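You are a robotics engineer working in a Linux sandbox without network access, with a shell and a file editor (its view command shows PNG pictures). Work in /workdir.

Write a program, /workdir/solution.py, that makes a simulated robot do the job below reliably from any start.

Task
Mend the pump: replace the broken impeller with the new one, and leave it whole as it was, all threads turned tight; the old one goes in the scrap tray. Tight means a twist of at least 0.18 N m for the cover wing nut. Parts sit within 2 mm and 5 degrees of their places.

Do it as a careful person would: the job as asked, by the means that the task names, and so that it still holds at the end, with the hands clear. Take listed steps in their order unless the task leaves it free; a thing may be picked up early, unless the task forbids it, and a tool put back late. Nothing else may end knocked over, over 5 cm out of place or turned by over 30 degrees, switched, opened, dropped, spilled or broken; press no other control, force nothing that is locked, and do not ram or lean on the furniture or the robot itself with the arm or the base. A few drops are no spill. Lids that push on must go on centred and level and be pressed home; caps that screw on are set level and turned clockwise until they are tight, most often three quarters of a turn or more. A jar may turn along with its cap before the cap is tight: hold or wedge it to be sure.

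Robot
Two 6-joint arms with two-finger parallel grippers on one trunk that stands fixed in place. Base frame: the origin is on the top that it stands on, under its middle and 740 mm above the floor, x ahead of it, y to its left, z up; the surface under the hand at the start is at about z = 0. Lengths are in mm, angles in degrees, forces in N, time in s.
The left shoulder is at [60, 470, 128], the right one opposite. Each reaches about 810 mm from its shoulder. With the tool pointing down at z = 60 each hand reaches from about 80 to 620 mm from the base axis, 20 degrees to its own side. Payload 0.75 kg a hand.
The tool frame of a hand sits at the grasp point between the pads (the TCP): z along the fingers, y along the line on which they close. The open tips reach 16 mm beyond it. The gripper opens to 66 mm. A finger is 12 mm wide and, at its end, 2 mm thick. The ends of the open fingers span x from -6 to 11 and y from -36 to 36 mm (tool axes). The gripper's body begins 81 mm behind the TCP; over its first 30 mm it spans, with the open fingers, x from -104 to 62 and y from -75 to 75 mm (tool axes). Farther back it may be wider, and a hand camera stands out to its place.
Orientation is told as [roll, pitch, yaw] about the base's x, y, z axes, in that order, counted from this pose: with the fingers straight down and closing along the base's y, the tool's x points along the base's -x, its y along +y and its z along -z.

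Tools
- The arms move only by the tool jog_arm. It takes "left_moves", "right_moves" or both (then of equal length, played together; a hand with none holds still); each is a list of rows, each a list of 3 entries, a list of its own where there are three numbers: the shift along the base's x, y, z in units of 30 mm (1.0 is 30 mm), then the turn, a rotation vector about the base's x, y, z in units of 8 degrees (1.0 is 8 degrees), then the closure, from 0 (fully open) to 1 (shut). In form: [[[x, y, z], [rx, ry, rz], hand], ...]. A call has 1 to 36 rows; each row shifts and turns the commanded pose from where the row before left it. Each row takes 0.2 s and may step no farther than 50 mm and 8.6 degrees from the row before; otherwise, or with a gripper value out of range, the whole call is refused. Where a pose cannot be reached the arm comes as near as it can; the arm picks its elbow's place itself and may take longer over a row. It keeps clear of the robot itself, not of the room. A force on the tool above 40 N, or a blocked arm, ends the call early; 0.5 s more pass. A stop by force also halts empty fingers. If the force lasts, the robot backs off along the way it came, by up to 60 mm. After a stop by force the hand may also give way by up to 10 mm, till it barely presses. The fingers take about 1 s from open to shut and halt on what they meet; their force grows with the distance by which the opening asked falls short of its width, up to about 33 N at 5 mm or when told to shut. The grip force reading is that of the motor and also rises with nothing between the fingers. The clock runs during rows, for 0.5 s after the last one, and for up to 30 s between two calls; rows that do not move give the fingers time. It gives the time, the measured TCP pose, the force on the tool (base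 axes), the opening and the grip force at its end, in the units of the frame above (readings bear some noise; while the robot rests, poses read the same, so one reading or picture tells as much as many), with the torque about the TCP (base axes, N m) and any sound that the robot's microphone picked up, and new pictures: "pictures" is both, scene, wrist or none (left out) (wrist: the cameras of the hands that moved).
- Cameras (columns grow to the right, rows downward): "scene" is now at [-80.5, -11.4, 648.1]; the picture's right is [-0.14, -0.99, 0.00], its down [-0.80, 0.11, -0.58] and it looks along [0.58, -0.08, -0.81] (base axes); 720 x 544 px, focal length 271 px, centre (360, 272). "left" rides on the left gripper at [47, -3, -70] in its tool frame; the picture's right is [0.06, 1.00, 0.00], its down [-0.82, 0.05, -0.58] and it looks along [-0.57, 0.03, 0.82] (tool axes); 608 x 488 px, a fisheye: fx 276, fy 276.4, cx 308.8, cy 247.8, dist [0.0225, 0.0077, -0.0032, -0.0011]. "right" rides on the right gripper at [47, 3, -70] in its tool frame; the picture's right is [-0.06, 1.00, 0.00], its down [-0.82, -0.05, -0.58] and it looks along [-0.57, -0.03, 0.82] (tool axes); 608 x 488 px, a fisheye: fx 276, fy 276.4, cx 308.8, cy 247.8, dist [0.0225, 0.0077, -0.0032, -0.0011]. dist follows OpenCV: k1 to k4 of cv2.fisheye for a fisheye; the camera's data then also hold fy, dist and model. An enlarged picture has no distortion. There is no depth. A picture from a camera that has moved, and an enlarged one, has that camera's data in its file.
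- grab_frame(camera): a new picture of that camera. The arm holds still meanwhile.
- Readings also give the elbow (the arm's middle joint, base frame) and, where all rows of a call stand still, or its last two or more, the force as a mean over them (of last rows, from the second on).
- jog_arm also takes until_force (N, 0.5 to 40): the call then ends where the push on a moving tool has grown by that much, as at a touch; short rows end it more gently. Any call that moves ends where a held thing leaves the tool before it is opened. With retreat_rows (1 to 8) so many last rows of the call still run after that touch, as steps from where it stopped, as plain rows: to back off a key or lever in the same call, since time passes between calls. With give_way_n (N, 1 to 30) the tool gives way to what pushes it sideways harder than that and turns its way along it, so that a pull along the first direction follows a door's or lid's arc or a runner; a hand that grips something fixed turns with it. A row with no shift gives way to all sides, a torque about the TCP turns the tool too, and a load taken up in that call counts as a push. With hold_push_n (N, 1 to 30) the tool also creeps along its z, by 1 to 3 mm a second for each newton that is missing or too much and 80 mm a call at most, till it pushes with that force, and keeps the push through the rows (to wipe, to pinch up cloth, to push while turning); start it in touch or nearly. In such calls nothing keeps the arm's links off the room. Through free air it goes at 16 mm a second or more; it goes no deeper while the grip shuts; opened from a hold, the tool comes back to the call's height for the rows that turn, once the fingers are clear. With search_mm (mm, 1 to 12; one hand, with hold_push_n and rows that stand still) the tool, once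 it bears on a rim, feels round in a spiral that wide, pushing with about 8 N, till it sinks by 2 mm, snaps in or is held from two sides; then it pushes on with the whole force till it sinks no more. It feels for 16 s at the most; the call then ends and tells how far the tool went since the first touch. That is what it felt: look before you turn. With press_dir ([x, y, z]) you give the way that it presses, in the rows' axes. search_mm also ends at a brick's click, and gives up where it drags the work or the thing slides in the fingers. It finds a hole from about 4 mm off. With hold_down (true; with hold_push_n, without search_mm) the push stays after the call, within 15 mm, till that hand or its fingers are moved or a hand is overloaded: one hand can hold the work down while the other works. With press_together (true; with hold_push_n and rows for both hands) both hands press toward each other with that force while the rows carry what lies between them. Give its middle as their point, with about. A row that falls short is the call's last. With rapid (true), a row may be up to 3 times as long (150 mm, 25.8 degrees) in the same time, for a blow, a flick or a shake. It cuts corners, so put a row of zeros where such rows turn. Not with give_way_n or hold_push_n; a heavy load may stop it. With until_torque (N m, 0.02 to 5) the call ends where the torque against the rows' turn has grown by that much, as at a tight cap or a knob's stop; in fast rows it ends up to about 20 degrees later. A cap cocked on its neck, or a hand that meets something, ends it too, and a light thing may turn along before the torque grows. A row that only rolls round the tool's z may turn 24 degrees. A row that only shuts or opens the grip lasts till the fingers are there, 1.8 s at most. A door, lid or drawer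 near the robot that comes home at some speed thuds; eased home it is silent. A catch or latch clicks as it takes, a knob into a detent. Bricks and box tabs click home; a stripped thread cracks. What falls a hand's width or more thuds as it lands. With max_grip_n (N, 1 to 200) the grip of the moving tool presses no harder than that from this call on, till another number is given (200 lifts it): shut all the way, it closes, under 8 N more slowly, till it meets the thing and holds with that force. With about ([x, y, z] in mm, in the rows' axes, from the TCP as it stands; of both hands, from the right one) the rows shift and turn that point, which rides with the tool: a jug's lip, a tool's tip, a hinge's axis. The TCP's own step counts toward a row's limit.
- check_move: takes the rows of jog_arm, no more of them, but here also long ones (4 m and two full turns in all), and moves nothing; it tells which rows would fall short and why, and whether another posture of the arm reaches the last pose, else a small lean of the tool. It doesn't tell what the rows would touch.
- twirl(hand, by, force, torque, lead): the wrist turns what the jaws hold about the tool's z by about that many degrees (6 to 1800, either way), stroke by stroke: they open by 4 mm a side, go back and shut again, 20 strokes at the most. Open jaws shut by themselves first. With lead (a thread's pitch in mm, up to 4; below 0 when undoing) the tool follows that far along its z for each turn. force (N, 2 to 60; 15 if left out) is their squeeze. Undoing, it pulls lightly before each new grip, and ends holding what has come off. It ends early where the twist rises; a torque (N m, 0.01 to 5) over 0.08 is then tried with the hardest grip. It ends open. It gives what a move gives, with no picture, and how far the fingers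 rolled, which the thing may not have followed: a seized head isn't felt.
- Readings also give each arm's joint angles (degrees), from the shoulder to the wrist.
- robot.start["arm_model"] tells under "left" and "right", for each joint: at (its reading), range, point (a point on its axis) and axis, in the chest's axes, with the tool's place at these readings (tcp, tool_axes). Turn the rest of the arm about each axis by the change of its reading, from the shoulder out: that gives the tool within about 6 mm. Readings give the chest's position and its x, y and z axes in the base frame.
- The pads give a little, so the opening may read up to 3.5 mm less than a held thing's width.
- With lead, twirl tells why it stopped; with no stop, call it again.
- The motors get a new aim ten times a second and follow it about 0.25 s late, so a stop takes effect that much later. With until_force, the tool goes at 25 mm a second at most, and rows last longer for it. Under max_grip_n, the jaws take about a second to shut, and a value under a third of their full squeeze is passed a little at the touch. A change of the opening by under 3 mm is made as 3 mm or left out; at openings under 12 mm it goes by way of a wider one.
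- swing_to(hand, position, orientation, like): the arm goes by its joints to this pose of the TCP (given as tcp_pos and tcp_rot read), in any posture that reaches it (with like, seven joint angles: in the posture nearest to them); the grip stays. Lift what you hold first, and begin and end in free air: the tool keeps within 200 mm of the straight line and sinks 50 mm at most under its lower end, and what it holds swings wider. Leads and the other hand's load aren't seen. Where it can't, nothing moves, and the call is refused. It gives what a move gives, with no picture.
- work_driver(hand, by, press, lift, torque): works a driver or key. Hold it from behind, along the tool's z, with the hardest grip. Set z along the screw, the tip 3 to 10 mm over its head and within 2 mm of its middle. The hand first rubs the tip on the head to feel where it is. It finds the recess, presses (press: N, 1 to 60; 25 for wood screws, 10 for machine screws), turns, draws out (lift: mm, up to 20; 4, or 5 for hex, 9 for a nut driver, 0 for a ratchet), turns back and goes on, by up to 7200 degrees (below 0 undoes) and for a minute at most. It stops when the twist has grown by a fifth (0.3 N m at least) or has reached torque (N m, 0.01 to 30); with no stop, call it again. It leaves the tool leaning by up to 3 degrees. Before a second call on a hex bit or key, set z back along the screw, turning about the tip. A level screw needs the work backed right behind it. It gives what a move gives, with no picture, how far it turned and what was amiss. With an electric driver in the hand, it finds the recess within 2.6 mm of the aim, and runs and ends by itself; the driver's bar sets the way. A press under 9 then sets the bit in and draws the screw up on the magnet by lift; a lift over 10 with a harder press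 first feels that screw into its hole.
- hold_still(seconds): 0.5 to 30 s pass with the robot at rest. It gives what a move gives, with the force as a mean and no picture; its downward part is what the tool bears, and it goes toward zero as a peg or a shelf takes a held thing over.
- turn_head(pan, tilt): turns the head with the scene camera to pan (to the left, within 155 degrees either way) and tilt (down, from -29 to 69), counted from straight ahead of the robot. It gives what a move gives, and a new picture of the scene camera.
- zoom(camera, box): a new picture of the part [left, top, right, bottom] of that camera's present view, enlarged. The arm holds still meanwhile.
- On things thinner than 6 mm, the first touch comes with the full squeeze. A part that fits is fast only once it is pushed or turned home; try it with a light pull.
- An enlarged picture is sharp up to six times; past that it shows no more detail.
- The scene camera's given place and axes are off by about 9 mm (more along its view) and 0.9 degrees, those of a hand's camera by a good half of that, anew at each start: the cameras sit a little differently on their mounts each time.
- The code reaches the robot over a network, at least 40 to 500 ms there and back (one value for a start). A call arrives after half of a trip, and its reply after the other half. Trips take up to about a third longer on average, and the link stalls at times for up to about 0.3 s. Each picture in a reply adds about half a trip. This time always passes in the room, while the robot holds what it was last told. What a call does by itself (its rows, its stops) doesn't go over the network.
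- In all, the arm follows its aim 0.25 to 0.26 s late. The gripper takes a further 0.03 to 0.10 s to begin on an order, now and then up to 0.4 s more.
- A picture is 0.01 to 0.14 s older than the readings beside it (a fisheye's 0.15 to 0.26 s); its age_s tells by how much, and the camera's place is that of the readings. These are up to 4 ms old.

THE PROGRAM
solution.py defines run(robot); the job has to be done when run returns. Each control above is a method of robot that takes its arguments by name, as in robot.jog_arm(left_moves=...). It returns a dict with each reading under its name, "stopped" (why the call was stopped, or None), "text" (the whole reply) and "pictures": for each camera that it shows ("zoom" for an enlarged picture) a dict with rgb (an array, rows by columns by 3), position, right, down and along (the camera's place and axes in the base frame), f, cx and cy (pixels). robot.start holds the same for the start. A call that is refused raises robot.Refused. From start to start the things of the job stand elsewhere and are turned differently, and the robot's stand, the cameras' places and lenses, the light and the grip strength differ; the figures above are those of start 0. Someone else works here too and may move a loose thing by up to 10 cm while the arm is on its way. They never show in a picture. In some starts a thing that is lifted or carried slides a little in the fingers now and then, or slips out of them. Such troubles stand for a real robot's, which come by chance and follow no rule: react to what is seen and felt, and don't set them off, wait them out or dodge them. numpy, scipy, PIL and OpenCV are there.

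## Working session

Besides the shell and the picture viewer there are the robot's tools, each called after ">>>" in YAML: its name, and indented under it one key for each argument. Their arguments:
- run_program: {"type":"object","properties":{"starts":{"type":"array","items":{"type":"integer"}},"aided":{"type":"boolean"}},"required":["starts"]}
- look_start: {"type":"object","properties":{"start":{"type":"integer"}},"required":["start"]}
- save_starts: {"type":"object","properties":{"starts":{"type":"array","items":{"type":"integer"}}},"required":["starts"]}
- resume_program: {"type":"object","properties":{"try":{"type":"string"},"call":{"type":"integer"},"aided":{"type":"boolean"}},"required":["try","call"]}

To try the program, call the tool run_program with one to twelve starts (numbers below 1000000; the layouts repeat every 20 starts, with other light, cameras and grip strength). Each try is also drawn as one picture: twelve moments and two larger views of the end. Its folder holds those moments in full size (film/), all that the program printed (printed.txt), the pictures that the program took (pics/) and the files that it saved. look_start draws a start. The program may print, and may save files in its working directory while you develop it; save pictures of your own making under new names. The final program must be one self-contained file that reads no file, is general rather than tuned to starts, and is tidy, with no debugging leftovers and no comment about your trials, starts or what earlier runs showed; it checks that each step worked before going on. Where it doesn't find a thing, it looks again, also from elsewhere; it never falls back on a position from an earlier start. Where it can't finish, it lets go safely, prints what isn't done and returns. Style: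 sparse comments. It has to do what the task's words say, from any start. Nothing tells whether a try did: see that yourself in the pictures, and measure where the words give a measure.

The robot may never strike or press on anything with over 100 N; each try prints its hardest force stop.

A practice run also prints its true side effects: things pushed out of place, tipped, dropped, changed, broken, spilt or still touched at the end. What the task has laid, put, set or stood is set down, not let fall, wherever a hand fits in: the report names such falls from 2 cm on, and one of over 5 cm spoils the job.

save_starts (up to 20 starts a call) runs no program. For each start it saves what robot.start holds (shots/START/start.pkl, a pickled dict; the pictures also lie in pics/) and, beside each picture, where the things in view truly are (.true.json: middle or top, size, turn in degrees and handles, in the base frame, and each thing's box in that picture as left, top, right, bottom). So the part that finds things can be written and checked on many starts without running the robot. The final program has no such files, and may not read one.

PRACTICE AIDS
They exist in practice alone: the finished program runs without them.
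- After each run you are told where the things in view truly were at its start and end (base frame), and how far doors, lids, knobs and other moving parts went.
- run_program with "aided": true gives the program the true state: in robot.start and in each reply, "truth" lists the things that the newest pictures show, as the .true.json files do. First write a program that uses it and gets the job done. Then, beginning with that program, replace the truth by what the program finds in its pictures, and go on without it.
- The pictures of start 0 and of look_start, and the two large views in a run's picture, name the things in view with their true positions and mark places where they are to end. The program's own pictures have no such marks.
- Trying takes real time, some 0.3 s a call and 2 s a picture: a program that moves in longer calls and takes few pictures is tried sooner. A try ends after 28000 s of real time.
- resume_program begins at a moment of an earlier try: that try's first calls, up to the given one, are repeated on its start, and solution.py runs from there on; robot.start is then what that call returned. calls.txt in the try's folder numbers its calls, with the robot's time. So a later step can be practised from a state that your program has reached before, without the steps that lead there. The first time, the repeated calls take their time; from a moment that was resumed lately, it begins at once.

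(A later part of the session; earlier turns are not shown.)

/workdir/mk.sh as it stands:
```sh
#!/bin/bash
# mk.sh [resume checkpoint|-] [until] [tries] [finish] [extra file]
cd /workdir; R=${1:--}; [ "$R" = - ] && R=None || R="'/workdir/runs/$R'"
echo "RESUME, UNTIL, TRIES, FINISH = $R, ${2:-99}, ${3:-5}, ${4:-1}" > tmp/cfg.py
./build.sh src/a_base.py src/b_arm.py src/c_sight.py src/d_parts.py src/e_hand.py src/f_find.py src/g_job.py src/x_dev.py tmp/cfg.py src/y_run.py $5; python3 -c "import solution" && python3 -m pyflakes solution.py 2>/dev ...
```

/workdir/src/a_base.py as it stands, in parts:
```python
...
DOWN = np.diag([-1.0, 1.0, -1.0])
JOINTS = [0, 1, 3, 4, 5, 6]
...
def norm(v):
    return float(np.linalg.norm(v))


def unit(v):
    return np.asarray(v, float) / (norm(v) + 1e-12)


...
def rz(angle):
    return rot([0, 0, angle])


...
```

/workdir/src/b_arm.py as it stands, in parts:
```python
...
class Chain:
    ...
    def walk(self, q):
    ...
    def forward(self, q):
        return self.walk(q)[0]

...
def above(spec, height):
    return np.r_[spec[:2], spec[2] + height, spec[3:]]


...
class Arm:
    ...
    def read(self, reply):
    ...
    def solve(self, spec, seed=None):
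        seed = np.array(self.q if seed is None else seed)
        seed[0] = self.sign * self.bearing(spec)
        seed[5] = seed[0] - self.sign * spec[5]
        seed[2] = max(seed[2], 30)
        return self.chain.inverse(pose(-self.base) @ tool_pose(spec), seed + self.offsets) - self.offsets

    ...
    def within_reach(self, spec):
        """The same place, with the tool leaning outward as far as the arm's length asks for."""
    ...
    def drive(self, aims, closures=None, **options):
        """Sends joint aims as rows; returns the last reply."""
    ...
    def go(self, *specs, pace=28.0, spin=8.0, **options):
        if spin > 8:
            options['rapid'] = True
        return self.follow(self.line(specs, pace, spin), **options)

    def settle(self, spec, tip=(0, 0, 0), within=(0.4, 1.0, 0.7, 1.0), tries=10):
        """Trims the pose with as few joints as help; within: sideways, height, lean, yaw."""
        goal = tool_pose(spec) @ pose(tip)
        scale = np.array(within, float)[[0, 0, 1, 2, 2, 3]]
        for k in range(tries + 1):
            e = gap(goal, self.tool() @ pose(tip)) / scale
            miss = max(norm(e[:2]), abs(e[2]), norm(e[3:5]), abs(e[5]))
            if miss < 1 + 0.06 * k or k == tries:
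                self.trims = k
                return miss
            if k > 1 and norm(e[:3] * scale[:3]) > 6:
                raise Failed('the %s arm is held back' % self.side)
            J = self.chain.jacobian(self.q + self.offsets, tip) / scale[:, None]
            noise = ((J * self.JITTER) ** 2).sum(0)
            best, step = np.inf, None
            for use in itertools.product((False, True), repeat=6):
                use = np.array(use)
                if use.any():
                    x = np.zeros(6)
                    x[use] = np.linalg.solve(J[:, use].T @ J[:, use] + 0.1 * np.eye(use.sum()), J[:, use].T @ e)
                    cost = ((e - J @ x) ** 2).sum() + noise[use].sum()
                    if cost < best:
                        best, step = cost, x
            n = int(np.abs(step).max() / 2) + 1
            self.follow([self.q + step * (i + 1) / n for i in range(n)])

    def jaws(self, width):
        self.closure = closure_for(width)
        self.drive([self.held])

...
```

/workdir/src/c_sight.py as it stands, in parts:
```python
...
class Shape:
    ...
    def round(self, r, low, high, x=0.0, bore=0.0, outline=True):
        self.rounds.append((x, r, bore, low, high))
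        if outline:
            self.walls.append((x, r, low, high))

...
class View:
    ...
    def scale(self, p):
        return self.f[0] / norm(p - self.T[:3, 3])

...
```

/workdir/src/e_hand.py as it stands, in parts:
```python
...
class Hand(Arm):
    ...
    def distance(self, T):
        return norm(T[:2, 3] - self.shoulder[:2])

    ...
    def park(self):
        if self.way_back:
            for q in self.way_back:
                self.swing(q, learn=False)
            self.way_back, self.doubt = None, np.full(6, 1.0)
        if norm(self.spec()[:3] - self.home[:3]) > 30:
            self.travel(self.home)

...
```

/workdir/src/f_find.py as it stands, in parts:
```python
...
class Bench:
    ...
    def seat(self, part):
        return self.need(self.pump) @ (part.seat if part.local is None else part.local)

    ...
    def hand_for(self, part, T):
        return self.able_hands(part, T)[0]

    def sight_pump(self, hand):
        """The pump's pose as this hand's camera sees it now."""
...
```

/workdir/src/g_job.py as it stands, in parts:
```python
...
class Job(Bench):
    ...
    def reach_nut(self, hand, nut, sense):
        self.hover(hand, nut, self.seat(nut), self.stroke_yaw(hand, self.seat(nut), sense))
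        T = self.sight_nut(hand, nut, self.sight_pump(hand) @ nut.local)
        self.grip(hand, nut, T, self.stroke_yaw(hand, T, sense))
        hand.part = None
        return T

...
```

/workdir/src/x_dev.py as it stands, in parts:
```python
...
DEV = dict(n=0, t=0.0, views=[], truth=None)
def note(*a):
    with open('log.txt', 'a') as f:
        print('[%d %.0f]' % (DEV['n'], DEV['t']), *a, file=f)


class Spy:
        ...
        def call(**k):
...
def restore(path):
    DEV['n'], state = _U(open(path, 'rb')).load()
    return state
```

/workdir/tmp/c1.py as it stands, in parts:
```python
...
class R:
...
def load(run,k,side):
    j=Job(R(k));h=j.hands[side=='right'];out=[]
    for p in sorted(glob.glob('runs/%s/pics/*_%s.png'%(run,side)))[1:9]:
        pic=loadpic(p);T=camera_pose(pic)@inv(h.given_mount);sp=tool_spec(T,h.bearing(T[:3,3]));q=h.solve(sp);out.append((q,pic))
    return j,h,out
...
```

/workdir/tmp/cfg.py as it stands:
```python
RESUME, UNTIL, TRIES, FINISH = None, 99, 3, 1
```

```bash
cd /workdir; cat runs/026_start5/calls.txt | sed -n 30,56p | cut -c1-200; cat runs/026_start5/printed.txt | head -40; cat tmp/fr3.py; python3 - <<'E'
import pickle,numpy as np
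np.set_printoptions(suppress=True,precision=2,linewidth=160)
for r in ('026_start5','026_start6'):
    rows=pickle.load(open(f'runs/{r}/fr.pkl','rb'))
    for t,aim,q,f,m,fm in rows:
        if t in('swing','start') : print(t,q-aim,f,m)
E
```

```text
30 31.7 s jog_arm
31 32.5 s jog_arm
32 33.2 s jog_arm
33 34.2 s jog_arm
34 34.9 s jog_arm
35 35.8 s swing_to
36 36.6 s swing_to
37 37.4 s swing_to
38 38.2 s swing_to
39 39.0 s swing_to
40 39.9 s swing_to
41 40.7 s swing_to
42 41.5 s swing_to
43 42.3 s swing_to
44 43.2 s swing_to
45 44.0 s swing_to
46 44.8 s swing_to
47 45.6 s swing_to
48 46.5 s swing_to
49 47.6 s jog_arm
50 48.8 s jog_arm
51 50.0 s jog_arm
52 51.2 s jog_arm
53 52.4 s jog_arm
54 53.5 s jog_arm
55 54.7 s jog_arm
56 55.9 s jog_arm
t: 120.0
left_tcp_pos: [340.2, 133.9, 152.5]
left_tcp_rot: [0.6, 3.2, -50.6]
left_ft_force: [6.7, -8.3, 2.3]
left_mean force: [4.69, -5.61, 1.48]
left_moment: [0.15, 0.18, 0.01]
left_gripper_width: 66.0
left_grasp_force: 0.0
left_joint angles: [50.5, 18.5, 0.0, 79.5, -0.6, 85.2, -0.1]
left_elbow: [156.9, 353.1, 394.2]
right_tcp_pos: [246.5, -361.6, 230.4]
right_tcp_rot: [0.7, -1.7, 30.3]
right_ft_force: [0.7, -0.6, -0.3]
right_mean force: [0.4, 0.22, 0.14]
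right_moment: [-0.01, 0.0, 0.0]
right_gripper_width: 66.0
right_grasp_force: 0.0
right_joint angles: [29.5, -28.3, 0.0, 116.5, 0.7, 90.2, -0.8]
right_elbow: [-18.1, -514.1, 420.1]
left joints allow a turn about the tool's z of: [170.0, -170.0]
chest position: [-0.1, -0.2, 127.9]
chest axes: [[1.0, 0.0, 0.0], [0.0, 1.0, 0.0], [0.0, 0.0, 1.0]]
head pan, tilt: [-2.7, 58.8]
import sys;sys.path.insert(0,'tmp')
from c1 import *
for k in (5,6):
  Rr=pickle.load(open('runs/026_start%d/fr.pkl'%k,'rb'));h=Job(R(k)).hands[0]
  for tag,g in itertools.groupby(Rr,lambda r:r[0]):
    g=list(g);E=np.array([r[1]-r[2] for r in g])
    tau=np.array([-np.degrees(h.chain.jacobian(r[2])[:3].T@r[5])/1000-h.chain.jacobian(r[2])[3:].T@r[4] for r in g])
    print(k,tag)
    if tag.startswith(('tiny','swing')):
        for j in (2,): print('   ',j,E[:,j])
    elif tag.startswith('rand'):
        for j in range(6):
            A=np.c_[tau[:,j],np.ones(len(g))];c=np.linalg.lstsq(A,E[:,j],rcond=None)[0]
            mv=np.diff([r[2][j] for r in g]);t=tau[1:,j]
            print('   ',j,'deg/Nm %.2f sag %.2f res %.2f'%(*c,(E[:,j]-A@c).std()),'tau+ %.2f(%.2f) tau- %.2f(%.2f)'%(t[mv>.25].mean(),t[mv>.25].std(),t[mv<-.25].mean(),t[mv<-.25].std()))
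start [ 0.    0.27 -0.23  0.21  0.58 -0.08] [-13.4  14.7  -5.9] [-0.16 -0.18 -0.02]
swing [-0.13  0.85  0.48  0.01 -0.2  -0.06] [ 5.8 -7.1  3.9] [0.13 0.17 0.01]
swing [ 0.26  0.81  0.71  0.   -0.3  -0.02] [ 1.7 -2.7  1.8] [ 0.13  0.2  -0.05]
swing [-0.13  0.85  0.63 -0.05 -0.25  0.08] [ 3.  -3.1  2.6] [ 0.12  0.15 -0.06]
swing [ 0.23  0.78  0.78 -0.05 -0.33  0.05] [-0.6  1.5  1.2] [0.07 0.12 0.  ]
swing [-0.11  0.86  0.67 -0.05 -0.32  0.09] [ 2.2 -1.   1.2] [0.05 0.07 0.02]
swing [ 0.3   0.78  0.77 -0.09 -0.33 -0.01] [-0.2 -1.5  2.1] [0.11 0.11 0.04]
swing [-0.14  0.85  0.69 -0.09 -0.3   0.03] [ 3.7 -2.9  1.7] [ 0.14  0.13 -0.04]
swing [ 0.24  0.76  0.71 -0.08 -0.16  0.02] [-9.2 11.4 -4.6] [-0.15 -0.05  0.01]
swing [-0.1   0.86  0.48 -0.08 -0.08  0.09] [-0.5  1.7 -0.8] [ 0.    0.03 -0.04]
swing [ 0.29  0.81  0.57 -0.09 -0.18 -0.02] [ 0.6 -0.8  0.4] [0.06 0.16 0.01]
swing [-0.11  0.86  0.54 -0.09 -0.1   0.09] [ 3.5 -3.3  3. ] [ 0.12  0.13 -0.04]
swing [ 0.18  0.83  0.18  0.05  0.1  -0.01] [ 2.9 -3.8  3.1] [ 0.08  0.15 -0.03]
swing [-0.24  0.84  0.6   0.15 -0.2  -0.01] [-9.1 11.3 -4.1] [-0.1  -0.17  0.01]
swing [ 0.16  0.8   0.59  0.21 -0.1  -0.01] [-9.2 12.8 -4.5] [-0.14  0.01 -0.01]
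start [-0.    0.66 -0.35  0.01  0.43  0.06] [-5.4  6.8 -1.6] [-0.01 -0.04  0.02]
start [ 0.01  0.2  -0.44  0.25  0.79 -0.07] [-9.4 10.8 -3.6] [-0.16 -0.15 -0.02]
swing [-0.19  0.49  0.31  0.1  -0.15 -0.05] [ 2.9 -3.8  5.1] [ 0.11  0.14 -0.02]
swing [ 0.12  0.49  0.29  0.1  -0.15 -0.24] [-1.8  1.9  1.1] [-0.03 -0.05  0.04]
swing [-0.24  0.55  0.34  0.11 -0.19 -0.01] [ 1.  -1.1  2.6] [ 0.05 -0.03 -0.07]
swing [ 0.12  0.57  0.3   0.1  -0.11 -0.04] [-5.7  6.  -2. ] [-0.19 -0.14  0.02]
swing [-0.22  0.57  0.33  0.11  0.03  0.1 ] [-3.9  4.5 -0.7] [ 0.07  0.06 -0.02]
swing [ 0.2   0.63  0.26 -0.06  0.11 -0.01] [-8.2  9.7 -3.4] [-0.12 -0.06  0.03]
swing [-0.24  0.77  0.1  -0.04  0.37  0.03] [-5.3  6.8 -0.7] [ 0.03 -0.04  0.02]
swing [ 0.17  0.81  0.58 -0.   -0.21 -0.12] [ 0.8 -1.5  2. ] [0.09 0.07 0.02]
swing [-0.24  0.78  0.69  0.01 -0.28 -0.02] [ 0.3 -1.1  1.5] [ 0.15  0.04 -0.05]
swing [ 0.1   0.82  0.59  0.04 -0.28 -0.1 ] [ 0.4 -1.3  0.5] [0.12 0.06 0.03]
swing [-0.16  0.82  0.16 -0.09  0.12  0.01] [-2.6  4.3 -0.1] [0.14 0.05 0.02]
swing [ 0.22  0.85 -0.08 -0.09  0.5  -0.1 ] [-8.5 10.8 -3.8] [-0.05 -0.09 -0.03]
swing [-0.2   0.82  0.13 -0.05  0.24  0.09] [-5.5  7.5 -2.6] [-0.06 -0.13 -0.02]
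swing [ 0.14  0.84  0.7   0.01 -0.39 -0.04] [ 1.7 -1.8  1.5] [0.11 0.03 0.03]
start [ 0.04  0.15  0.04 -0.    0.18  0.06] [-2.5  2.9 -0.5] [-0.14 -0.16 -0.02]
```

```bash
cd /workdir; grep CHECKPOINT runs/023_start5/log.txt runs/023_start6/log.txt; cat tmp/c1.py; cat > tmp/e_sw.py <<'E'


def jump(h, q):
    T = h.chain.forward(q); like = np.zeros(7); like[JOINTS] = q
    r = h.link.call('swing_to', hand=h.side, position=T[:3, 3].tolist(), orientation=Rot.from_matrix(T[:3, :3] @ DOWN).as_euler('xyz', degrees=True).tolist(), like=like.tolist())
    h.aim = T
    return r


def run(robot):
    if robot.start['t'] > 0:
        return run2(robot)
    job = Job(Spy(robot)); rows = []; rng = np.random.default_rng(1)
    for h in job.hands: h.park()
    h = job.hands[0]; b = -50
    def log(tag, aim):
        r = DEV['last']; rows.append((tag, aim.copy(), h.q.copy(), np.array(r['left_ft_force']), h.moment.copy(), h.force.copy(), r['t']))
    for reach, z in ((535, 170), (400, 170)):
        spec = np.r_[h.shoulder[:2] + reach * rz(b)[:2, 0], z, 0, 0, b]
        h.go(h.within_reach(spec)); q0 = h.q.copy(); kb = h.bias; h.bias = np.zeros(6)
        if reach > 500:
            for s in (0.3, 0.5, 0.7, 1.0, 1.4, 2.0):
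                jump(h, q0); log('zero', q0)
                d = np.r_[np.degrees(s / reach), 0, 0, 0, 0, 0]
                for k in range(6):
                    aims = [q0 + d * i for i in (range(1, 7) if k % 2 == 0 else range(5, -1, -1))]
                    h.drive(aims); log('step%g' % s, aims[-1])
        for k in range(40):
            q = q0 + rng.normal(0, 1, 6) * [.4, 1.5, 1, .5, .8, .5]
            jump(h, q); log('rand%d' % reach, q)
            h.drive([q, q]); log('still%d' % reach, q)
        h.bias = kb; h.held = h.q.copy()
    pickle.dump(rows, open('fr.pkl', 'wb'))


def run2(robot):
    job, k = restore(RESUME); job.link.robot._robot = robot
    for h in job.hands: h.read(robot.start)
    nut = job.nuts[0]; h = job.hand_for(nut, job.seat(nut))
    T = job.reach_nut(h, nut, 1); s0, q0 = h.spec(), h.q.copy()
    note('dist', h.distance(T), q0, h.bias)
    def tell(tag): note(tag, h.spec() - s0, h.force, h.moment, h.width)
    def attempt(tag, f):
        try: f()
        except (Failed, robot.Refused) as e: note('EXC', e)
        tell(tag)
    def pull(n, rows):
        h.link.call('jog_arm', **{h.side + '_moves': [[[0, 0, 0], [0, 0, 0], h.closure]] * rows}, hold_push_n=n, press_dir=[0, 0, 1], pictures='none')
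    attempt('jump', lambda: jump(h, q0 + h.bias))
    for n in (1, 1, 2, 3):
        attempt('pull%d' % n, lambda: pull(n, 10))
        attempt('still', lambda: h.link.call('hold_still', seconds=0.5))
        attempt('jump', lambda: jump(h, q0 + h.bias))
    turn = np.r_[0, 0, 0, 0, 0, -h.sign * 150]
    attempt('stroke', lambda: jump(h, q0 + h.bias + turn))
    h.held = q0 + turn
    attempt('open', lambda: h.jaws(43))
    attempt('back', lambda: jump(h, q0 + h.bias))
    for dz in (10, 0, 10, 0, 35):
        attempt('dz%d' % dz, lambda: jump(h, h.solve(above(s0, dz)) + h.bias))
    for n in (1, 2):
        attempt('free pull%d' % n, lambda: pull(n, 5))
        attempt('dz', lambda: jump(h, h.solve(above(s0, 30)) + h.bias))
    job.sight_pump(h)
E
./mk.sh 023_start5/ck_01.pkl 99 3 1 tmp/e_sw.py
```

```text
runs/023_start5/log.txt:[41 63] CHECKPOINT 01
runs/023_start5/log.txt:[229 361] CHECKPOINT 02
runs/023_start5/log.txt:[327 510] CHECKPOINT 03
runs/023_start5/log.txt:[354 542] CHECKPOINT 04
runs/023_start5/log.txt:[377 572] CHECKPOINT 05
runs/023_start6/log.txt:[41 72] CHECKPOINT 01
import sys,time;sys.path.insert(0,'src');sys.path.insert(0,'.')
from dev import *
import solution as S
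from solution import *
S.keep=lambda tag,view,**k:None;S.note=print
class R:
    def __init__(s,k): s.start=pickle.load(open('shots/%d/start.pkl'%k,'rb'))
def load(run,k,side):
    j=Job(R(k));h=j.hands[side=='right'];out=[]
    for p in sorted(glob.glob('runs/%s/pics/*_%s.png'%(run,side)))[1:9]:
        pic=loadpic(p);T=camera_pose(pic)@inv(h.given_mount);sp=tool_spec(T,h.bearing(T[:3,3]));q=h.solve(sp);out.append((q,pic))
    return j,h,out
if __name__=='__main__':
  for run,k,p,yaw in (('022_start5',5,None,-97),):
    v=views(run,'examine')[0];T=v.extra['T'];m=np.array([0,0,87.]);pump=upright(v.on_plane(v.project(apply(T,m)),87)-m,heading(T));print(pump[:3,3])
    for side in ('left','right'):
        j,h,shots=load(run,k,side);h.find_fingers([s[1] for s in shots]);items=j.pump.items();ims=[]
        for q,pic in shots:
            view=View(pic,h.tool(q)@h.mount,[(finger_solids(66),h.tool(q))]);res=[]
            for name,f in (('slide',lambda:slide(view,items,pump,76,5)),('sweep',lambda:sweep(view,items,[pump],48,5))):
                t=time.time();st=f();t1=time.time()
                fs=[fit([view],items,T,[30,30,30,6,6,6],(6,4,3,2,1.2,.8,.5)) for T in st];b=max(fs,key=lambda f:f.quality)
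                b2=fit([view],items,b.T,[30,30,30,6,6,6],(6,4,3,2,1.2,.8,.5))
                res.append('%s %s -> %.2f %s %.1f %.1f'%(name,np.round([f.quality for f in fs],2),b2.quality,gap(b2.T@up(100),pump@up(100)).round(),t1-t,time.time()-t1))
            print(side,*res);ims.append(draw(view,carried(items,b2.T)))
        sheet(ims,'tmp/a_%s.jpg'%side,4,450)
```

>>> resume_program:
  try: "023_start5"
  call: 41

```text
start 5: the program crashed; ended at 70 s after 6 calls; force stops 0; side effects: none; picture: runs/027_start5/film.png
truly, at the start (base frame, mm): drain pump middle [347.0, 42.0, 59.0], turned -97.0 degrees; new impeller middle [395.0, -167.0, 16.0], turned -93.0 degrees; pump cover middle [338.0, 43.0, 125.0], turned -97.0 degrees; cover wing nut middle [345.0, 103.0, 120.0], turned -97.0 degrees; cover wing nut middle [331.0, -16.0, 120.0], turned -97.0 degrees; scrap tray top [340.0, 240.0, 4.0], turned -104.0 degrees; scrap tray middle [340.0, 240.0, 18.0], turned -104.0 degrees; blue parts tray middle [348.0, -215.0, 8.0], turned -93.0 degrees; drain pump leaflet middle [591.0, 1.0, 133.0], turned -90.0 degrees; yellow t-shirt middle [436.0, 487.0, 34.0], its own corners (two of the hem, then the upper outer ends) [[437.0, 418.0, 2.0], [437.0, 474.0, 1.0], [530.0, 515.0, 1.0], [355.0, 428.0, 5.0]], the middle of its top edge [442.0, 578.0, 2.0], 21% lying open
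truly, at the end (base frame, mm): drain pump middle [347.0, 42.0, 59.0], turned -97.0 degrees; new impeller middle [395.0, -167.0, 16.0], turned -93.0 degrees; lint screen middle [338.0, 43.0, 112.0], turned -97.0 degrees; pump cover middle [338.0, 43.0, 125.0], turned -97.0 degrees; cover wing nut middle [345.0, 103.0, 120.0], turned -97.0 degrees; cover wing nut middle [331.0, -16.0, 120.0], turned -97.0 degrees; scrap tray top [340.0, 240.0, 4.0], turned -104.0 degrees; blue parts tray middle [348.0, -215.0, 8.0], turned -93.0 degrees; drain pump leaflet middle [591.0, 1.0, 133.0], turned -90.0 degrees; scrap tray middle [340.0, 240.0, 18.0], turned -104.0 degrees
Traceback (most recent call last):
  File "solution.py", line 1743, in run
    return run2(robot)
  File "solution.py", line 1771, in run2
    T = job.reach_nut(h, nut, 1); s0, q0 = h.spec(), h.q.copy()
  File "solution.py", line 1434, in reach_nut
    self.grip(hand, nut, T, self.stroke_yaw(hand, T, sense))
    ~~~~~~~~~^^^^^^^^^^^^^^^^^^^^^^^^^^^^^^^^^^^^^^^^^^^^^^^
  File "solution.py", line 1230, in grip
    hand.settle(over, within=(1.5, 3, 1.5, 3))
    ~~~~~~~~~~~^^^^^^^^^^^^^^^^^^^^^^^^^^^^^^^
  File "solution.py", line 311, in settle
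    raise Failed('the %s arm is held back' % self.side)
<run_path>.Failed: the left arm is held back
```

>>> run_program:
  starts: [5,6]

```text
start 5: the program ran to its end; ended at 227 s after 206 calls; force stops 0; side effects: none; picture: runs/028_start5/film.png
truly, at the start (base frame, mm): drain pump middle [347.0, 42.0, 59.0], turned -97.0 degrees; new impeller middle [395.0, -167.0, 16.0], turned -93.0 degrees; pump cover middle [338.0, 43.0, 125.0], turned -97.0 degrees; cover wing nut middle [345.0, 103.0, 120.0], turned -97.0 degrees; cover wing nut middle [331.0, -16.0, 120.0], turned -97.0 degrees; scrap tray top [340.0, 240.0, 4.0], turned -104.0 degrees; scrap tray middle [340.0, 240.0, 18.0], turned -104.0 degrees; blue parts tray middle [348.0, -215.0, 8.0], turned -93.0 degrees; drain pump leaflet middle [591.0, 1.0, 133.0], turned -90.0 degrees; yellow t-shirt middle [436.0, 487.0, 34.0], its own corners (two of the hem, then the upper outer ends) [[437.0, 418.0, 2.0], [437.0, 474.0, 1.0], [530.0, 515.0, 1.0], [355.0, 428.0, 5.0]], the middle of its top edge [442.0, 578.0, 2.0], 21% lying open
truly, at the end (base frame, mm): drain pump middle [347.0, 42.0, 59.0], turned -97.0 degrees; new impeller middle [395.0, -167.0, 16.0], turned -93.0 degrees; pump cover middle [338.0, 43.0, 125.0], turned -97.0 degrees; cover wing nut middle [345.0, 103.0, 120.0], turned -97.0 degrees; cover wing nut middle [331.0, -16.0, 120.0], turned -97.0 degrees; scrap tray top [340.0, 240.0, 4.0], turned -104.0 degrees; scrap tray middle [340.0, 240.0, 18.0], turned -104.0 degrees; blue parts tray middle [348.0, -215.0, 8.0], turned -93.0 degrees; drain pump leaflet middle [591.0, 1.0, 133.0], turned -90.0 degrees; yellow t-shirt middle [436.0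, 487.0, 34.0], its own corners (two of the hem, then the upper outer ends) [[437.0, 418.0, 2.0], [437.0, 474.0, 1.0], [530.0, 515.0, 1.0], [355.0, 428.0, 5.0]], the middle of its top edge [442.0, 578.0, 2.0], 21% lying open

start 6: the program ran to its end; ended at 268 s after 206 calls; force stops 0; side effects: none; picture: runs/028_start6/film.png
truly, at the start (base frame, mm): drain pump middle [334.0, -55.0, 59.0], turned -109.0 degrees; new impeller middle [325.0, -250.0, 16.0], turned -90.0 degrees; pump cover middle [325.0, -52.0, 125.0], turned -109.0 degrees; cover wing nut middle [345.0, 4.0, 120.0], turned -109.0 degrees; cover wing nut middle [306.0, -109.0, 120.0], turned -109.0 degrees; scrap tray top [308.0, 183.0, 4.0], turned -119.0 degrees; scrap tray middle [308.0, 183.0, 18.0], turned -119.0 degrees; blue parts tray middle [280.0, -300.0, 8.0], turned -90.0 degrees; drain pump leaflet middle [545.0, -89.0, 133.0], turned -88.0 degrees; yellow t-shirt middle [387.0, 436.0, 34.0], its own corners (two of the hem, then the upper outer ends) [[387.0, 367.0, 2.0], [387.0, 424.0, 1.0], [480.0, 465.0, 1.0], [305.0, 377.0, 5.0]], the middle of its top edge [392.0, 527.0, 2.0], 21% lying open
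truly, at the end (base frame, mm): drain pump middle [334.0, -55.0, 59.0], turned -109.0 degrees; new impeller middle [325.0, -250.0, 16.0], turned -90.0 degrees; pump cover middle [325.0, -52.0, 125.0], turned -109.0 degrees; cover wing nut middle [345.0, 4.0, 120.0], turned -109.0 degrees; cover wing nut middle [306.0, -109.0, 120.0], turned -109.0 degrees; scrap tray top [308.0, 183.0, 4.0], turned -119.0 degrees; scrap tray middle [308.0, 183.0, 18.0], turned -119.0 degrees; blue parts tray middle [280.0, -300.0, 8.0], turned -90.0 degrees; yellow t-shirt middle [387.0, 436.0, 34.0], its own corners (two of the hem, then the upper outer ends) [[387.0, 367.0, 2.0], [387.0, 424.0, 1.0], [480.0, 465.0, 1.0], [305.0, 377.0, 5.0]], the middle of its top edge [392.0, 527.0, 2.0], 21% lying open; drain pump leaflet middle [545.0, -89.0, 133.0], turned -88.0 degrees
```

```bash
cd /workdir; cat > tmp/sw.py <<'E'
import sys;sys.path.insert(0,'tmp')
from c1 import *
for k in (5,6):
  Rr=pickle.load(open('runs/028_start%d/fr.pkl'%k,'rb'));h=Job(R(k)).hands[0]
  for tag in dict.fromkeys(r[0] for r in Rr):
    idx=[i for i,r in enumerate(Rr) if r[0]==tag];g=[Rr[i] for i in idx];E=np.array([r[1]-r[2] for r in g])
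    if tag.startswith('step'): print(k,tag,E[:,2],E[:,0])
    if tag.startswith('still'):
        d=np.array([Rr[i][2]-Rr[i-1][2] for i in idx]);print(k,tag,'moved rms',d.std(0))
    if tag.startswith('rand'):
        mv=np.array([Rr[i][2]-Rr[i-1][2] for i in idx]);print(k,tag,'dt',np.mean([Rr[i][6]-Rr[i-1][6] for i in idx]))
        for j in range(6):
            p,m=mv[:,j]>.15,mv[:,j]<-.15
            print('   J',j,'lead+ %.2f(%.2f) lead- %.2f(%.2f)  fr %.2f sag %.2f'%(E[p,j].mean(),E[p,j].std(),E[m,j].mean(),E[m,j].std(),(E[p,j].mean()-E[m,j].mean())/2,(E[p,j].mean()+E[m,j].mean())/2))
E
python3 tmp/sw.py
```

```text
5 step0.3 [ 0.07  0.01 -0.1  -0.26 -0.68 -0.47] [ 0.19  0.01  0.19 -0.02  0.19 -0.02]
5 step0.5 [-0.4  -0.74 -0.64 -0.15 -0.63 -0.19] [ 0.12 -0.19  0.13 -0.19  0.15 -0.18]
5 step0.7 [-0.21 -0.21 -0.16 -0.1  -0.02 -0.11] [ 0.12 -0.18  0.26 -0.17  0.18 -0.2 ]
5 step1 [-0.53 -0.51 -0.57 -0.18 -0.38 -0.2 ] [ 0.14 -0.15  0.18 -0.18  0.15 -0.21]
5 step1.4 [-1.01  0.21 -0.62  0.49  0.22 -0.49] [ 0.24 -0.14  0.21 -0.14  0.18 -0.11]
5 step2 [-0.26  0.19 -0.3  -0.33 -0.33  0.11] [ 0.09 -0.21  0.17 -0.23  0.05 -0.19]
5 rand535 dt 0.8250000000000004
   J 0 lead+ 0.16(0.06) lead- -0.15(0.05)  fr 0.15 sag 0.00
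   J 1 lead+ -0.46(0.32) lead- -2.89(0.11)  fr 1.22 sag -1.67
   J 2 lead+ -0.18(0.34) lead- -0.52(0.38)  fr 0.17 sag -0.35
   J 3 lead+ 0.14(0.12) lead- -0.13(0.13)  fr 0.14 sag 0.01
   J 4 lead+ 0.12(0.32) lead- -0.09(0.36)  fr 0.10 sag 0.01
   J 5 lead+ 0.23(0.14) lead- -0.24(0.13)  fr 0.24 sag -0.00
5 still535 moved rms [0.04 0.09 0.2  0.08 0.14 0.04]
5 rand400 dt 0.875
   J 0 lead+ 0.18(0.04) lead- -0.17(0.09)  fr 0.17 sag 0.00
   J 1 lead+ 0.02(0.08) lead- -1.99(0.66)  fr 1.00 sag -0.98
   J 2 lead+ 0.06(0.08) lead- -0.84(0.09)  fr 0.45 sag -0.39
   J 3 lead+ 0.12(0.08) lead- -0.15(0.11)  fr 0.13 sag -0.01
   J 4 lead+ 0.26(0.19) lead- -0.15(0.10)  fr 0.20 sag 0.06
   J 5 lead+ 0.22(0.16) lead- -0.17(0.13)  fr 0.19 sag 0.03
5 still400 moved rms [0.05 0.07 0.09 0.08 0.08 0.06]
6 step0.3 [ 0.04 -0.   -0.01 -0.39 -0.4  -0.4 ] [ 0.19 -0.01  0.17 -0.05  0.14 -0.06]
6 step0.5 [-0.36 -0.39 -0.38 -0.42 -0.49 -0.82] [ 0.22 -0.11  0.2  -0.12  0.19 -0.15]
6 step0.7 [-0.8  -0.69 -0.61 -0.54 -0.64 -0.53] [ 0.23 -0.08  0.26 -0.14  0.21 -0.08]
6 step1 [-0.53 -0.47 -0.59 -0.48 -0.67 -0.9 ] [ 0.27 -0.06  0.27 -0.05  0.24 -0.18]
6 step1.4 [-0.28  0.11 -0.65 -0.6  -0.24 -0.24] [ 0.22 -0.09  0.18 -0.17  0.08 -0.21]
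6 step2 [-0.29 -0.18 -0.1  -0.43 -0.59  0.3 ] [ 0.17 -0.18  0.2  -0.14  0.12 -0.07]
6 rand535 dt 1.0274999999999992
   J 0 lead+ 0.17(0.05) lead- -0.18(0.06)  fr 0.18 sag -0.01
   J 1 lead+ -0.42(0.42) lead- -2.88(0.39)  fr 1.23 sag -1.65
   J 2 lead+ -0.25(0.37) lead- -0.55(0.37)  fr 0.15 sag -0.40
   J 3 lead+ 0.19(0.16) lead- -0.11(0.09)  fr 0.15 sag 0.04
   J 4 lead+ 0.10(0.32) lead- -0.10(0.37)  fr 0.10 sag -0.00
   J 5 lead+ 0.19(0.16) lead- -0.17(0.08)  fr 0.18 sag 0.01
6 still535 moved rms [0.04 0.12 0.19 0.07 0.21 0.06]
6 rand400 dt 1.0875
   J 0 lead+ 0.22(0.07) lead- -0.14(0.07)  fr 0.18 sag 0.04
   J 1 lead+ -0.08(0.08) lead- -1.97(0.59)  fr 0.95 sag -1.03
   J 2 lead+ 0.06(0.16) lead- -0.75(0.11)  fr 0.40 sag -0.35
   J 3 lead+ 0.10(0.09) lead- -0.10(0.10)  fr 0.10 sag -0.00
   J 4 lead+ 0.23(0.13) lead- -0.22(0.18)  fr 0.23 sag 0.01
   J 5 lead+ 0.16(0.16) lead- -0.09(0.16)  fr 0.12 sag 0.03
6 still400 moved rms [0.04 0.1  0.08 0.05 0.13 0.09]
```

```bash
cd /workdir; python3 - <<'E'
s=open('tmp/e_sw.py').read()
a=s.index("    job = Job(Spy(robot)); rows"); b=s.index("def run2")
s=s[:a]+'''    job = Job(Spy(robot)); rows = []; rng = np.random.default_rng(1)
    for h in job.hands: h.park()
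    for h in job.hands:
        b = -35 * np.sign(h.shoulder[1]); poses = []
        for reach, z, tilt in ((230, 200, 0), (230, 70, 0), (300, 160, 0), (370, 220, 0), (370, 90, 0), (440, 160, 0), (490, 160, 0), (520, 160, 0), (560, 160, 15), (520, 170, 45), (600, 170, 70)):
            spec = np.r_[h.shoulder[:2] + reach * rz(b)[:2, 0], z, tilt * (rz(b) @ [0, -1, 0])[:2], b]
            if reach > 300: spec[2] = max(spec[2], 185)
            q0 = h.solve(h.within_reach(spec)); jump(h, q0)
            for k in range(5):
                q = q0 + (-1) ** k * np.array([1, -2.2, -1.5, 1, 1.2, 1]) + [0, -2, 0, 0, 0, 0]
                jump(h, q); rows.append((h.side, reach, k, q, h.q.copy(), h.force.copy(), h.moment.copy(), DEV['t']))
        h.held = h.q.copy(); h.park()
    pickle.dump(rows, open('fr.pkl', 'wb'))


'''+s[b:]
open('tmp/e_sw.py','w').write(s)
s=open('src/b_arm.py').read()
s=s.replace("if k > 1 and norm(e[:3] * scale[:3]) > 6:","if k > 4 and norm(e[:3] * scale[:3]) > 9:")
open('src/b_arm.py','w').write(s)
E
./mk.sh 023_start5/ck_01.pkl 99 3 1 tmp/e_sw.py
```

```text
(no output)
```

>>> resume_program:
  try: "023_start5"
  call: 41

```text
start 5: the program crashed; ended at 113 s after 39 calls; force stops 0; side effects: none; picture: runs/029_start5/film.png
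truly, at the start (base frame, mm): drain pump middle [347.0, 42.0, 59.0], turned -97.0 degrees; new impeller middle [395.0, -167.0, 16.0], turned -93.0 degrees; pump cover middle [338.0, 43.0, 125.0], turned -97.0 degrees; cover wing nut middle [345.0, 103.0, 120.0], turned -97.0 degrees; cover wing nut middle [331.0, -16.0, 120.0], turned -97.0 degrees; scrap tray top [340.0, 240.0, 4.0], turned -104.0 degrees; scrap tray middle [340.0, 240.0, 18.0], turned -104.0 degrees; blue parts tray middle [348.0, -215.0, 8.0], turned -93.0 degrees; drain pump leaflet middle [591.0, 1.0, 133.0], turned -90.0 degrees; yellow t-shirt middle [436.0, 487.0, 34.0], its own corners (two of the hem, then the upper outer ends) [[437.0, 418.0, 2.0], [437.0, 474.0, 1.0], [530.0, 515.0, 1.0], [355.0, 428.0, 5.0]], the middle of its top edge [442.0, 578.0, 2.0], 21% lying open
truly, at the end (base frame, mm): drain pump middle [360.0, 33.0, 59.0], turned -85.0 degrees; new impeller middle [395.0, -167.0, 16.0], turned -93.0 degrees; lint screen middle [350.0, 33.0, 112.0], turned -85.0 degrees; pump cover middle [351.0, 32.0, 125.0], turned -84.0 degrees; cover wing nut middle [345.0, 92.0, 120.0], turned -84.0 degrees; cover wing nut middle [356.0, -28.0, 120.0], turned 67.0 degrees; scrap tray top [340.0, 240.0, 4.0], turned -104.0 degrees; blue parts tray middle [348.0, -215.0, 8.0], turned -93.0 degrees; drain pump leaflet middle [591.0, 1.0, 133.0], turned -90.0 degrees; scrap tray middle [340.0, 240.0, 18.0], turned -104.0 degrees
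Traceback (most recent call last):
  File "solution.py", line 1743, in run
    return run2(robot)
  File "solution.py", line 1787, in run2
    job.sight_pump(h)
    ~~~~~~~~~~~~~~^^^
  File "solution.py", line 1113, in sight_pump
    raise Failed('the pump is not where it was')
<run_path>.Failed: the pump is not where it was
```

>>> run_program:
  starts: [3,8]

```text
start 3: the program ran to its end; ended at 148 s after 136 calls; force stops 0; side effects: none; picture: runs/030_start3/film.png
truly, at the start (base frame, mm): drain pump middle [276.0, -11.0, 59.0], turned -95.0 degrees; new impeller middle [369.0, -256.0, 16.0], turned -89.0 degrees; lint screen middle [267.0, -10.0, 112.0], turned -95.0 degrees; pump cover middle [267.0, -10.0, 125.0], turned -95.0 degrees; cover wing nut middle [272.0, 49.0, 120.0], turned -95.0 degrees; cover wing nut middle [262.0, -70.0, 120.0], turned -95.0 degrees; scrap tray top [324.0, 196.0, 4.0], turned -95.0 degrees; scrap tray middle [324.0, 196.0, 18.0], turned -95.0 degrees; drain pump leaflet middle [576.0, -41.0, 133.0], turned -94.0 degrees; blue parts tray middle [325.0, -307.0, 8.0], turned -89.0 degrees; yellow t-shirt middle [436.0, 437.0, 34.0], its own corners (two of the hem, then the upper outer ends) [[437.0, 368.0, 2.0], [437.0, 424.0, 1.0], [530.0, 465.0, 1.0], [355.0, 378.0, 5.0]], the middle of its top edge [442.0, 528.0, 2.0], 21% lying open
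truly, at the end (base frame, mm): drain pump middle [276.0, -11.0, 59.0], turned -95.0 degrees; new impeller middle [369.0, -256.0, 16.0], turned -89.0 degrees; pump cover middle [267.0, -10.0, 125.0], turned -95.0 degrees; cover wing nut middle [272.0, 49.0, 120.0], turned -95.0 degrees; cover wing nut middle [262.0, -70.0, 120.0], turned -95.0 degrees; scrap tray top [324.0, 196.0, 4.0], turned -95.0 degrees; blue parts tray middle [325.0, -307.0, 8.0], turned -89.0 degrees; yellow t-shirt middle [436.0, 437.0, 34.0], its own corners (two of the hem, then the upper outer ends) [[437.0, 368.0, 2.0], [437.0, 424.0, 1.0], [530.0, 465.0, 1.0], [355.0, 378.0, 5.0]], the middle of its top edge [442.0, 528.0, 2.0], 21% lying open; scrap tray middle [324.0, 196.0, 18.0], turned -95.0 degrees

start 8: the program ran to its end; ended at 165 s after 136 calls; force stops 0; side effects: none; picture: runs/030_start8/film.png
truly, at the start (base frame, mm): drain pump middle [243.0, -28.0, 59.0], turned -86.0 degrees; new impeller middle [376.0, -234.0, 16.0], turned -91.0 degrees; lint screen middle [234.0, -29.0, 112.0], turned -86.0 degrees; pump cover middle [234.0, -29.0, 125.0], turned -86.0 degrees; cover wing nut middle [231.0, 31.0, 120.0], turned -86.0 degrees; cover wing nut middle [238.0, -89.0, 120.0], turned -86.0 degrees; scrap tray top [328.0, 195.0, 4.0], turned -114.0 degrees; scrap tray middle [328.0, 195.0, 18.0], turned -114.0 degrees; blue parts tray middle [331.0, -284.0, 8.0], turned -91.0 degrees; drain pump leaflet middle [579.0, -70.0, 133.0], turned -86.0 degrees; yellow t-shirt middle [437.0, 436.0, 34.0], its own corners (two of the hem, then the upper outer ends) [[437.0, 367.0, 2.0], [437.0, 424.0, 1.0], [530.0, 465.0, 1.0], [355.0, 377.0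, 5.0]], the middle of its top edge [442.0, 527.0, 2.0], 21% lying open
truly, at the end (base frame, mm): drain pump middle [243.0, -28.0, 59.0], turned -86.0 degrees; new impeller middle [376.0, -234.0, 16.0], turned -91.0 degrees; lint screen middle [234.0, -29.0, 112.0], turned -86.0 degrees; pump cover middle [234.0, -29.0, 125.0], turned -86.0 degrees; cover wing nut middle [231.0, 31.0, 120.0], turned -86.0 degrees; cover wing nut middle [238.0, -89.0, 120.0], turned -86.0 degrees; scrap tray top [328.0, 195.0, 4.0], turned -114.0 degrees; drain pump leaflet middle [591.0, -80.0, 133.0], turned -88.0 degrees; yellow t-shirt middle [437.0, 436.0, 34.0], its own corners (two of the hem, then the upper outer ends) [[437.0, 367.0, 2.0], [437.0, 424.0, 1.0], [530.0, 465.0, 1.0], [355.0, 377.0, 5.0]], the middle of its top edge [442.0, 527.0, 2.0], 21% lying open; scrap tray middle [328.0, 195.0, 18.0], turned -114.0 degrees; blue parts tray middle [331.0, -284.0, 8.0], turned -91.0 degrees
```

```bash
cd /workdir; ./lg 029_start5; cat runs/029_start5/calls.txt | tail -42 | tr '\n' ';'; cat > tmp/sw2.py <<'E'
import sys;sys.path.insert(0,'tmp')
from c1 import *
D=[]
for k in (3,8):
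  Rr=pickle.load(open('runs/030_start%d/fr.pkl'%k,'rb'));J=Job(R(k))
  for i in range(0,len(Rr),5):
    g=Rr[i:i+5];h=J.hands[g[0][0]=='right'];E=np.array([r[3]-r[4] for r in g]);s=np.array([1,-1,-1,1,1,1])
    a,b=E[[2,4]].mean(0),E[[1,3]].mean(0);sag=(a+b)/2;fr=(a-b)/2*s;q=np.mean([r[4] for r in g[1:]],0)
    T,ax,P=h.chain.walk(q);out=unit(np.r_[(T[:2,3]-h.shoulder[:2]),0])
    x=np.array([(p-P[1])@out for p in (P[2],P[4],T[:3,3])])
    D.append((k,x,sag,fr,q));print(k,g[0][0][0],x.round(),'sag',sag[[1,2,4]],'fr',fr)
pickle.dump(D,open('tmp/D.pkl','wb'))
E
python3 tmp/sw2.py
```

```text
[43 67] pump 0.88 [0.03 -0.12 0.11 -0.12 -0.03 0.05]
[44 67] part wing nut 0.94 [-0. 0.01 0.45 -0.07 0.08 0.08]
[54 78] grip wing nut 14.4 [-0.18 0.03 -2.07 -0.22 -0.25 0.] 3
[54 78] dist 549.83 [61.5 45.23 39.4 0.08 93.59 -36.56] [0.14 -2.1 1.43 -0.47 -1.49 0.02]
[55 79] jump [-0.12 0.05 -0.03 -0.22 -0.3 -0.04] [7.6 -13.4 10.7] [0.32 0.32 -0.02] 14.4
[56 81] pull1 [-0.41 2.07 2.29 0.36 -0.28 -0.04] [-6.08 11.51 -5.26] [-0.31 -0.04 -0.03] 14.4
[57 82] still [-0.4 2.06 2.32 0.38 -0.26 -0.04] [-10.1 18.89 -13.28] [-0.27 -0.09 0.01] 14.4
[58 83] jump [-0.5 -0.01 -0.18 -0.01 -0.41 -0.07] [7. -12.7 10.6] [0.37 0.28 0.] 14.4
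[59 86] pull1 [-0.98 0.66 0.6 0.16 -0.35 -0.14] [-3.19 5.28 -5.69] [-0.17 -0.12 -0.02] 14.4
[60 87] still [-1.01 0.61 0.61 0.17 -0.34 -0.15] [-9.45 16.79 -11.56] [-0.21 -0.09 -0.02] 14.4
[61 88] jump [-0.98 -0.01 -0.02 -0.05 -0.43 -0.15] [5.5 -11.7 8.8] [0.34 0.27 0.01] 14.4
[62 90] pull2 [-1.31 1.03 1.3 0.26 -0.28 -0.15] [-3.72 6.05 -6.15] [-0.37 -0.07 -0.04] 14.4
[63 91] still [-1.3 1.1 1.53 0.29 -0.27 -0.14] [-9.08 16.49 -12.52] [-0.29 -0.1 0.03] 14.4
[64 92] jump [-1.57 -0.12 0.2 -0.02 -0.41 -0.18] [5.7 -13.7 11.4] [0.33 0.26 -0.04] 14.4
[65 95] pull3 [-0.54 2.52 4.09 0.96 -0.03 0.03] [-5.21 9.27 -8.54] [-0.27 -0.05 0.06] 14.4
[66 96] still [-0.45 2.52 4.22 0.97 -0.03 0.03] [-11.22 22.41 -15.71] [-0.19 -0.06 0.] 14.4
[67 97] jump [-0.21 -0.83 0.45 -0.27 -0.58 -0.04] [7.6 -15. 10.9] [0.33 0.23 -0.01] 14.4
[68 99] stroke [-0.18 0.76 0.48 -0.2 -0.4 149.31] [7. -14.1 10.8] [0.4 0.35 -0.09] 14.4
[69 101] open [1.68 0.18 -0.98 -0.48 -0.76 149.75] [4.23 -7.5 3.94] [-0.15 -0.18 -0.02] 43.5
[70 103] back [-9.34 -3.2 -0.55 -0.36 0.11 -0.18] [-6.9 4.4 -0.3] [-0.05 0.17 0.03] 42.7
[71 104] dz10 [-2.1 -0.24 14.02 -0.6 -0.73 -0.14] [-8.7 16.5 -5.] [-0.2 -0.05 0.06] 43.5
[72 105] dz0 [-0.96 -0.67 8.44 -0.76 -0.9 -0.06] [5.6 -11.3 15.5] [0.22 -0.03 0.07] 43.0
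[73 106] dz10 [-1.26 0. 14.84 -0.67 -0.79 -0.04] [-9.6 17.9 -5.3] [-0.17 -0.09 0.03] 43.5
[74 107] dz0 [-0.39 -0.97 8.41 -0.78 -0.91 -0.04] [5.4 -11.9 14.3] [0.25 -0.06 0.05] 43.0
[75 108] dz35 [-0.41 -0.2 40.8 -0.95 -1. 0.09] [-9.2 18.2 -5.9] [-0.16 -0.1 0.06] 43.5
[76 109] free pull1 [-0.63 -0.53 44.94 -0.9 -0.97 0.08] [-9.11 16.47 -5.7] [-0.17 -0.16 0.01] 43.5
[77 110] dz [0.2 -1.45 20.38 0.5 -0.22 0.05] [7.9 -16.6 5.4] [0.22 0.07 0.02] 43.5
[78 112] free pull2 [-0.45 -0.34 41.97 -0.67 -0.82 0.09] [-3.3 4.97 -3.35] [-0.19 -0.16 0.] 43.5
[79 113] dz [0.12 -1.28 19.49 0.6 -0.2 0.05] [9. -16.7 4.7] [0.18 0.08 0.03] 43.5
[80 113] pump 0.46 [13.43 -10.91 -1.48 0.07 0.06 8.53]
39 61.5 s grab_frame;40 63.1 s jog_arm;41 63.2 s grab_frame;42 66.7 s jog_arm;43 66.7 s grab_frame;44 66.9 s zoom;45 68.2 s jog_arm;46 69.2 s jog_arm;47 70.1 s jog_arm;48 71.1 s jog_arm;49 72.3 s jog_arm;50 73.7 s jog_arm;51 74.7 s jog_arm;52 75.7 s jog_arm;53 76.7 s jog_arm;54 78.0 s jog_arm;55 78.8 s swing_to;56 81.3 s jog_arm;57 82.4 s hold_still;58 83.2 s swing_to;59 85.8 s jog_arm;60 86.9 s hold_still;61 87.7 s swing_to;62 90.3 s jog_arm;63 91.4 s hold_still;64 92.2 s swing_to;65 94.8 s jog_arm;66 95.8 s hold_still;67 96.7 s swing_to;68 99.4 s swing_to;69 100.6 s jog_arm;70 103.3 s swing_to;71 104.1 s swing_to;72 105.0 s swing_to;73 105.8 s swing_to;74 106.6 s swing_to;75 107.7 s swing_to;76 109.2 s jog_arm;77 110.1 s swing_to;78 111.8 s jog_arm;79 112.6 s swing_to;80 112.7 s grab_frame;3 l [-77. 223. 227.] sag [-0.5  -0.37 -0.01] fr [0.25 0.76 0.46 0.17 0.2  0.25]
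3 l [-29. 226. 229.] sag [-0.54 -0.33  0.02] fr [0.18 0.7  0.56 0.21 0.28 0.19]
3 l [  3. 295. 297.] sag [-0.79 -0.27 -0.14] fr [0.21 0.82 0.5  0.21 0.19 0.12]
3 l [ 65. 365. 367.] sag [-0.94 -0.35  0.05] fr [0.24 0.86 0.55 0.13 0.25 0.18]
3 l [ 67. 365. 367.] sag [-0.93 -0.39  0.03] fr [0.17 0.86 0.54 0.23 0.24 0.22]
3 l [136. 436. 438.] sag [-1.14 -0.45  0.08] fr [0.17 1.13 0.38 0.2  0.06 0.16]
3 l [188. 487. 488.] sag [-1.3  -0.47  0.08] fr [0.18 1.21 0.32 0.15 0.02 0.07]
3 l [222. 518. 519.] sag [-1.48 -0.27 -0.04] fr [0.14 1.16 0.46 0.26 0.16 0.15]
3 l [207. 506. 558.] sag [-1.43 -0.45 -0.02] fr [0.16 1.26 0.29 0.16 0.07 0.16]
3 l [ 89. 375. 517.] sag [-1.07 -0.42 -0.15] fr [0.17 0.99 0.51 0.31 0.26 0.02]
3 l [145. 410. 598.] sag [-1.32 -0.3  -0.37] fr [ 0.16  1.09  0.52 -0.1   0.31  0.23]
3 r [-77. 222. 226.] sag [-0.44 -0.42 -0.02] fr [0.15 0.78 0.56 0.24 0.25 0.21]
3 r [-29. 225. 229.] sag [-0.55 -0.37  0.08] fr [ 0.09  0.89  0.48  0.31  0.17 -0.03]
3 r [  2. 294. 297.] sag [-0.69 -0.46  0.08] fr [0.17 0.92 0.53 0.22 0.23 0.11]
3 r [ 65. 365. 367.] sag [-0.93 -0.41  0.02] fr [0.18 0.96 0.62 0.17 0.3  0.18]
3 r [ 67. 365. 367.] sag [-0.95 -0.41 -0.01] fr [0.23 0.94 0.64 0.15 0.31 0.36]
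3 r [137. 436. 437.] sag [-1.2  -0.38 -0.09] fr [0.19 1.14 0.49 0.14 0.16 0.2 ]
3 r [188. 487. 488.] sag [-1.36 -0.32 -0.09] fr [0.14 1.17 0.52 0.23 0.23 0.16]
3 r [222. 518. 518.] sag [-1.41 -0.44  0.03] fr [0.13 1.26 0.48 0.21 0.21 0.25]
3 r [207. 506. 558.] sag [-1.42 -0.46 -0.04] fr [0.12 1.2  0.58 0.26 0.34 0.2 ]
3 r [ 89. 375. 517.] sag [-1.1  -0.46 -0.05] fr [0.15 1.07 0.55 0.24 0.24 0.09]
3 r [144. 410. 598.] sag [-1.07 -0.3  -0.17] fr [ 0.21  1.36  0.67 -0.91  0.22  0.77]
8 l [-76. 223. 227.] sag [-0.52 -0.34 -0.04] fr [0.21 0.83 0.44 0.19 0.25 0.24]
8 l [-29. 225. 229.] sag [-0.51 -0.37  0.04] fr [0.2  0.96 0.36 0.19 0.23 0.28]
8 l [  3. 295. 298.] sag [-0.79 -0.31 -0.05] fr [0.1  0.97 0.42 0.31 0.28 0.15]
8 l [ 65. 365. 367.] sag [-0.97 -0.4  -0.01] fr [0.22 1.07 0.4  0.14 0.28 0.32]
8 l [ 68. 365. 368.] sag [-1.01 -0.34  0.01] fr [0.21 1.13 0.35 0.14 0.23 0.3 ]
8 l [137. 437. 438.] sag [-1.36 -0.16 -0.19] fr [0.17 1.17 0.37 0.19 0.26 0.24]
8 l [188. 488. 488.] sag [-1.47 -0.28 -0.11] fr [0.17 1.35 0.24 0.17 0.09 0.23]
8 l [222. 518. 519.] sag [-1.49 -0.39  0.04] fr [0.16 1.36 0.27 0.17 0.18 0.29]
8 l [208. 506. 558.] sag [-1.5  -0.39 -0.  ] fr [0.12 1.24 0.46 0.2  0.3  0.18]
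8 l [ 89. 375. 517.] sag [-1.14 -0.42 -0.1 ] fr [0.14 1.11 0.43 0.3  0.28 0.09]
8 l [145. 410. 598.] sag [-1.36 -0.32 -0.27] fr [ 0.19  1.2   0.47  0.4   0.38 -0.12]
8 r [-77. 223. 227.] sag [-0.48 -0.42  0.06] fr [0.18 0.83 0.46 0.14 0.24 0.21]
8 r [-29. 226. 229.] sag [-0.62 -0.33  0.03] fr [0.16 0.92 0.45 0.2  0.26 0.15]
8 r [  2. 294. 298.] sag [-0.7  -0.43  0.1 ] fr [0.18 0.98 0.45 0.17 0.22 0.11]
8 r [ 65. 365. 367.] sag [-0.94 -0.43  0.08] fr [0.14 1.01 0.5  0.17 0.35 0.14]
8 r [ 67. 365. 367.] sag [-0.96 -0.44  0.09] fr [0.17 1.   0.52 0.17 0.36 0.23]
8 r [137. 436. 438.] sag [-1.18 -0.43  0.1 ] fr [0.17 1.14 0.52 0.14 0.34 0.19]
8 r [188. 487. 488.] sag [-1.31 -0.51  0.16] fr [0.12 1.23 0.41 0.17 0.2  0.2 ]
8 r [222. 518. 519.] sag [-1.55 -0.28 -0.08] fr [0.16 1.31 0.38 0.12 0.18 0.31]
8 r [207. 506. 558.] sag [-1.37 -0.63  0.15] fr [0.16 1.3  0.4  0.14 0.23 0.3 ]
8 r [ 89. 375. 517.] sag [-1.16 -0.36 -0.18] fr [0.18 1.1  0.45 0.13 0.16 0.12]
8 r [144. 409. 598.] sag [-1.06 -0.34 -0.14] fr [ 0.34  1.4   0.52  1.57  0.06 -1.65]
```

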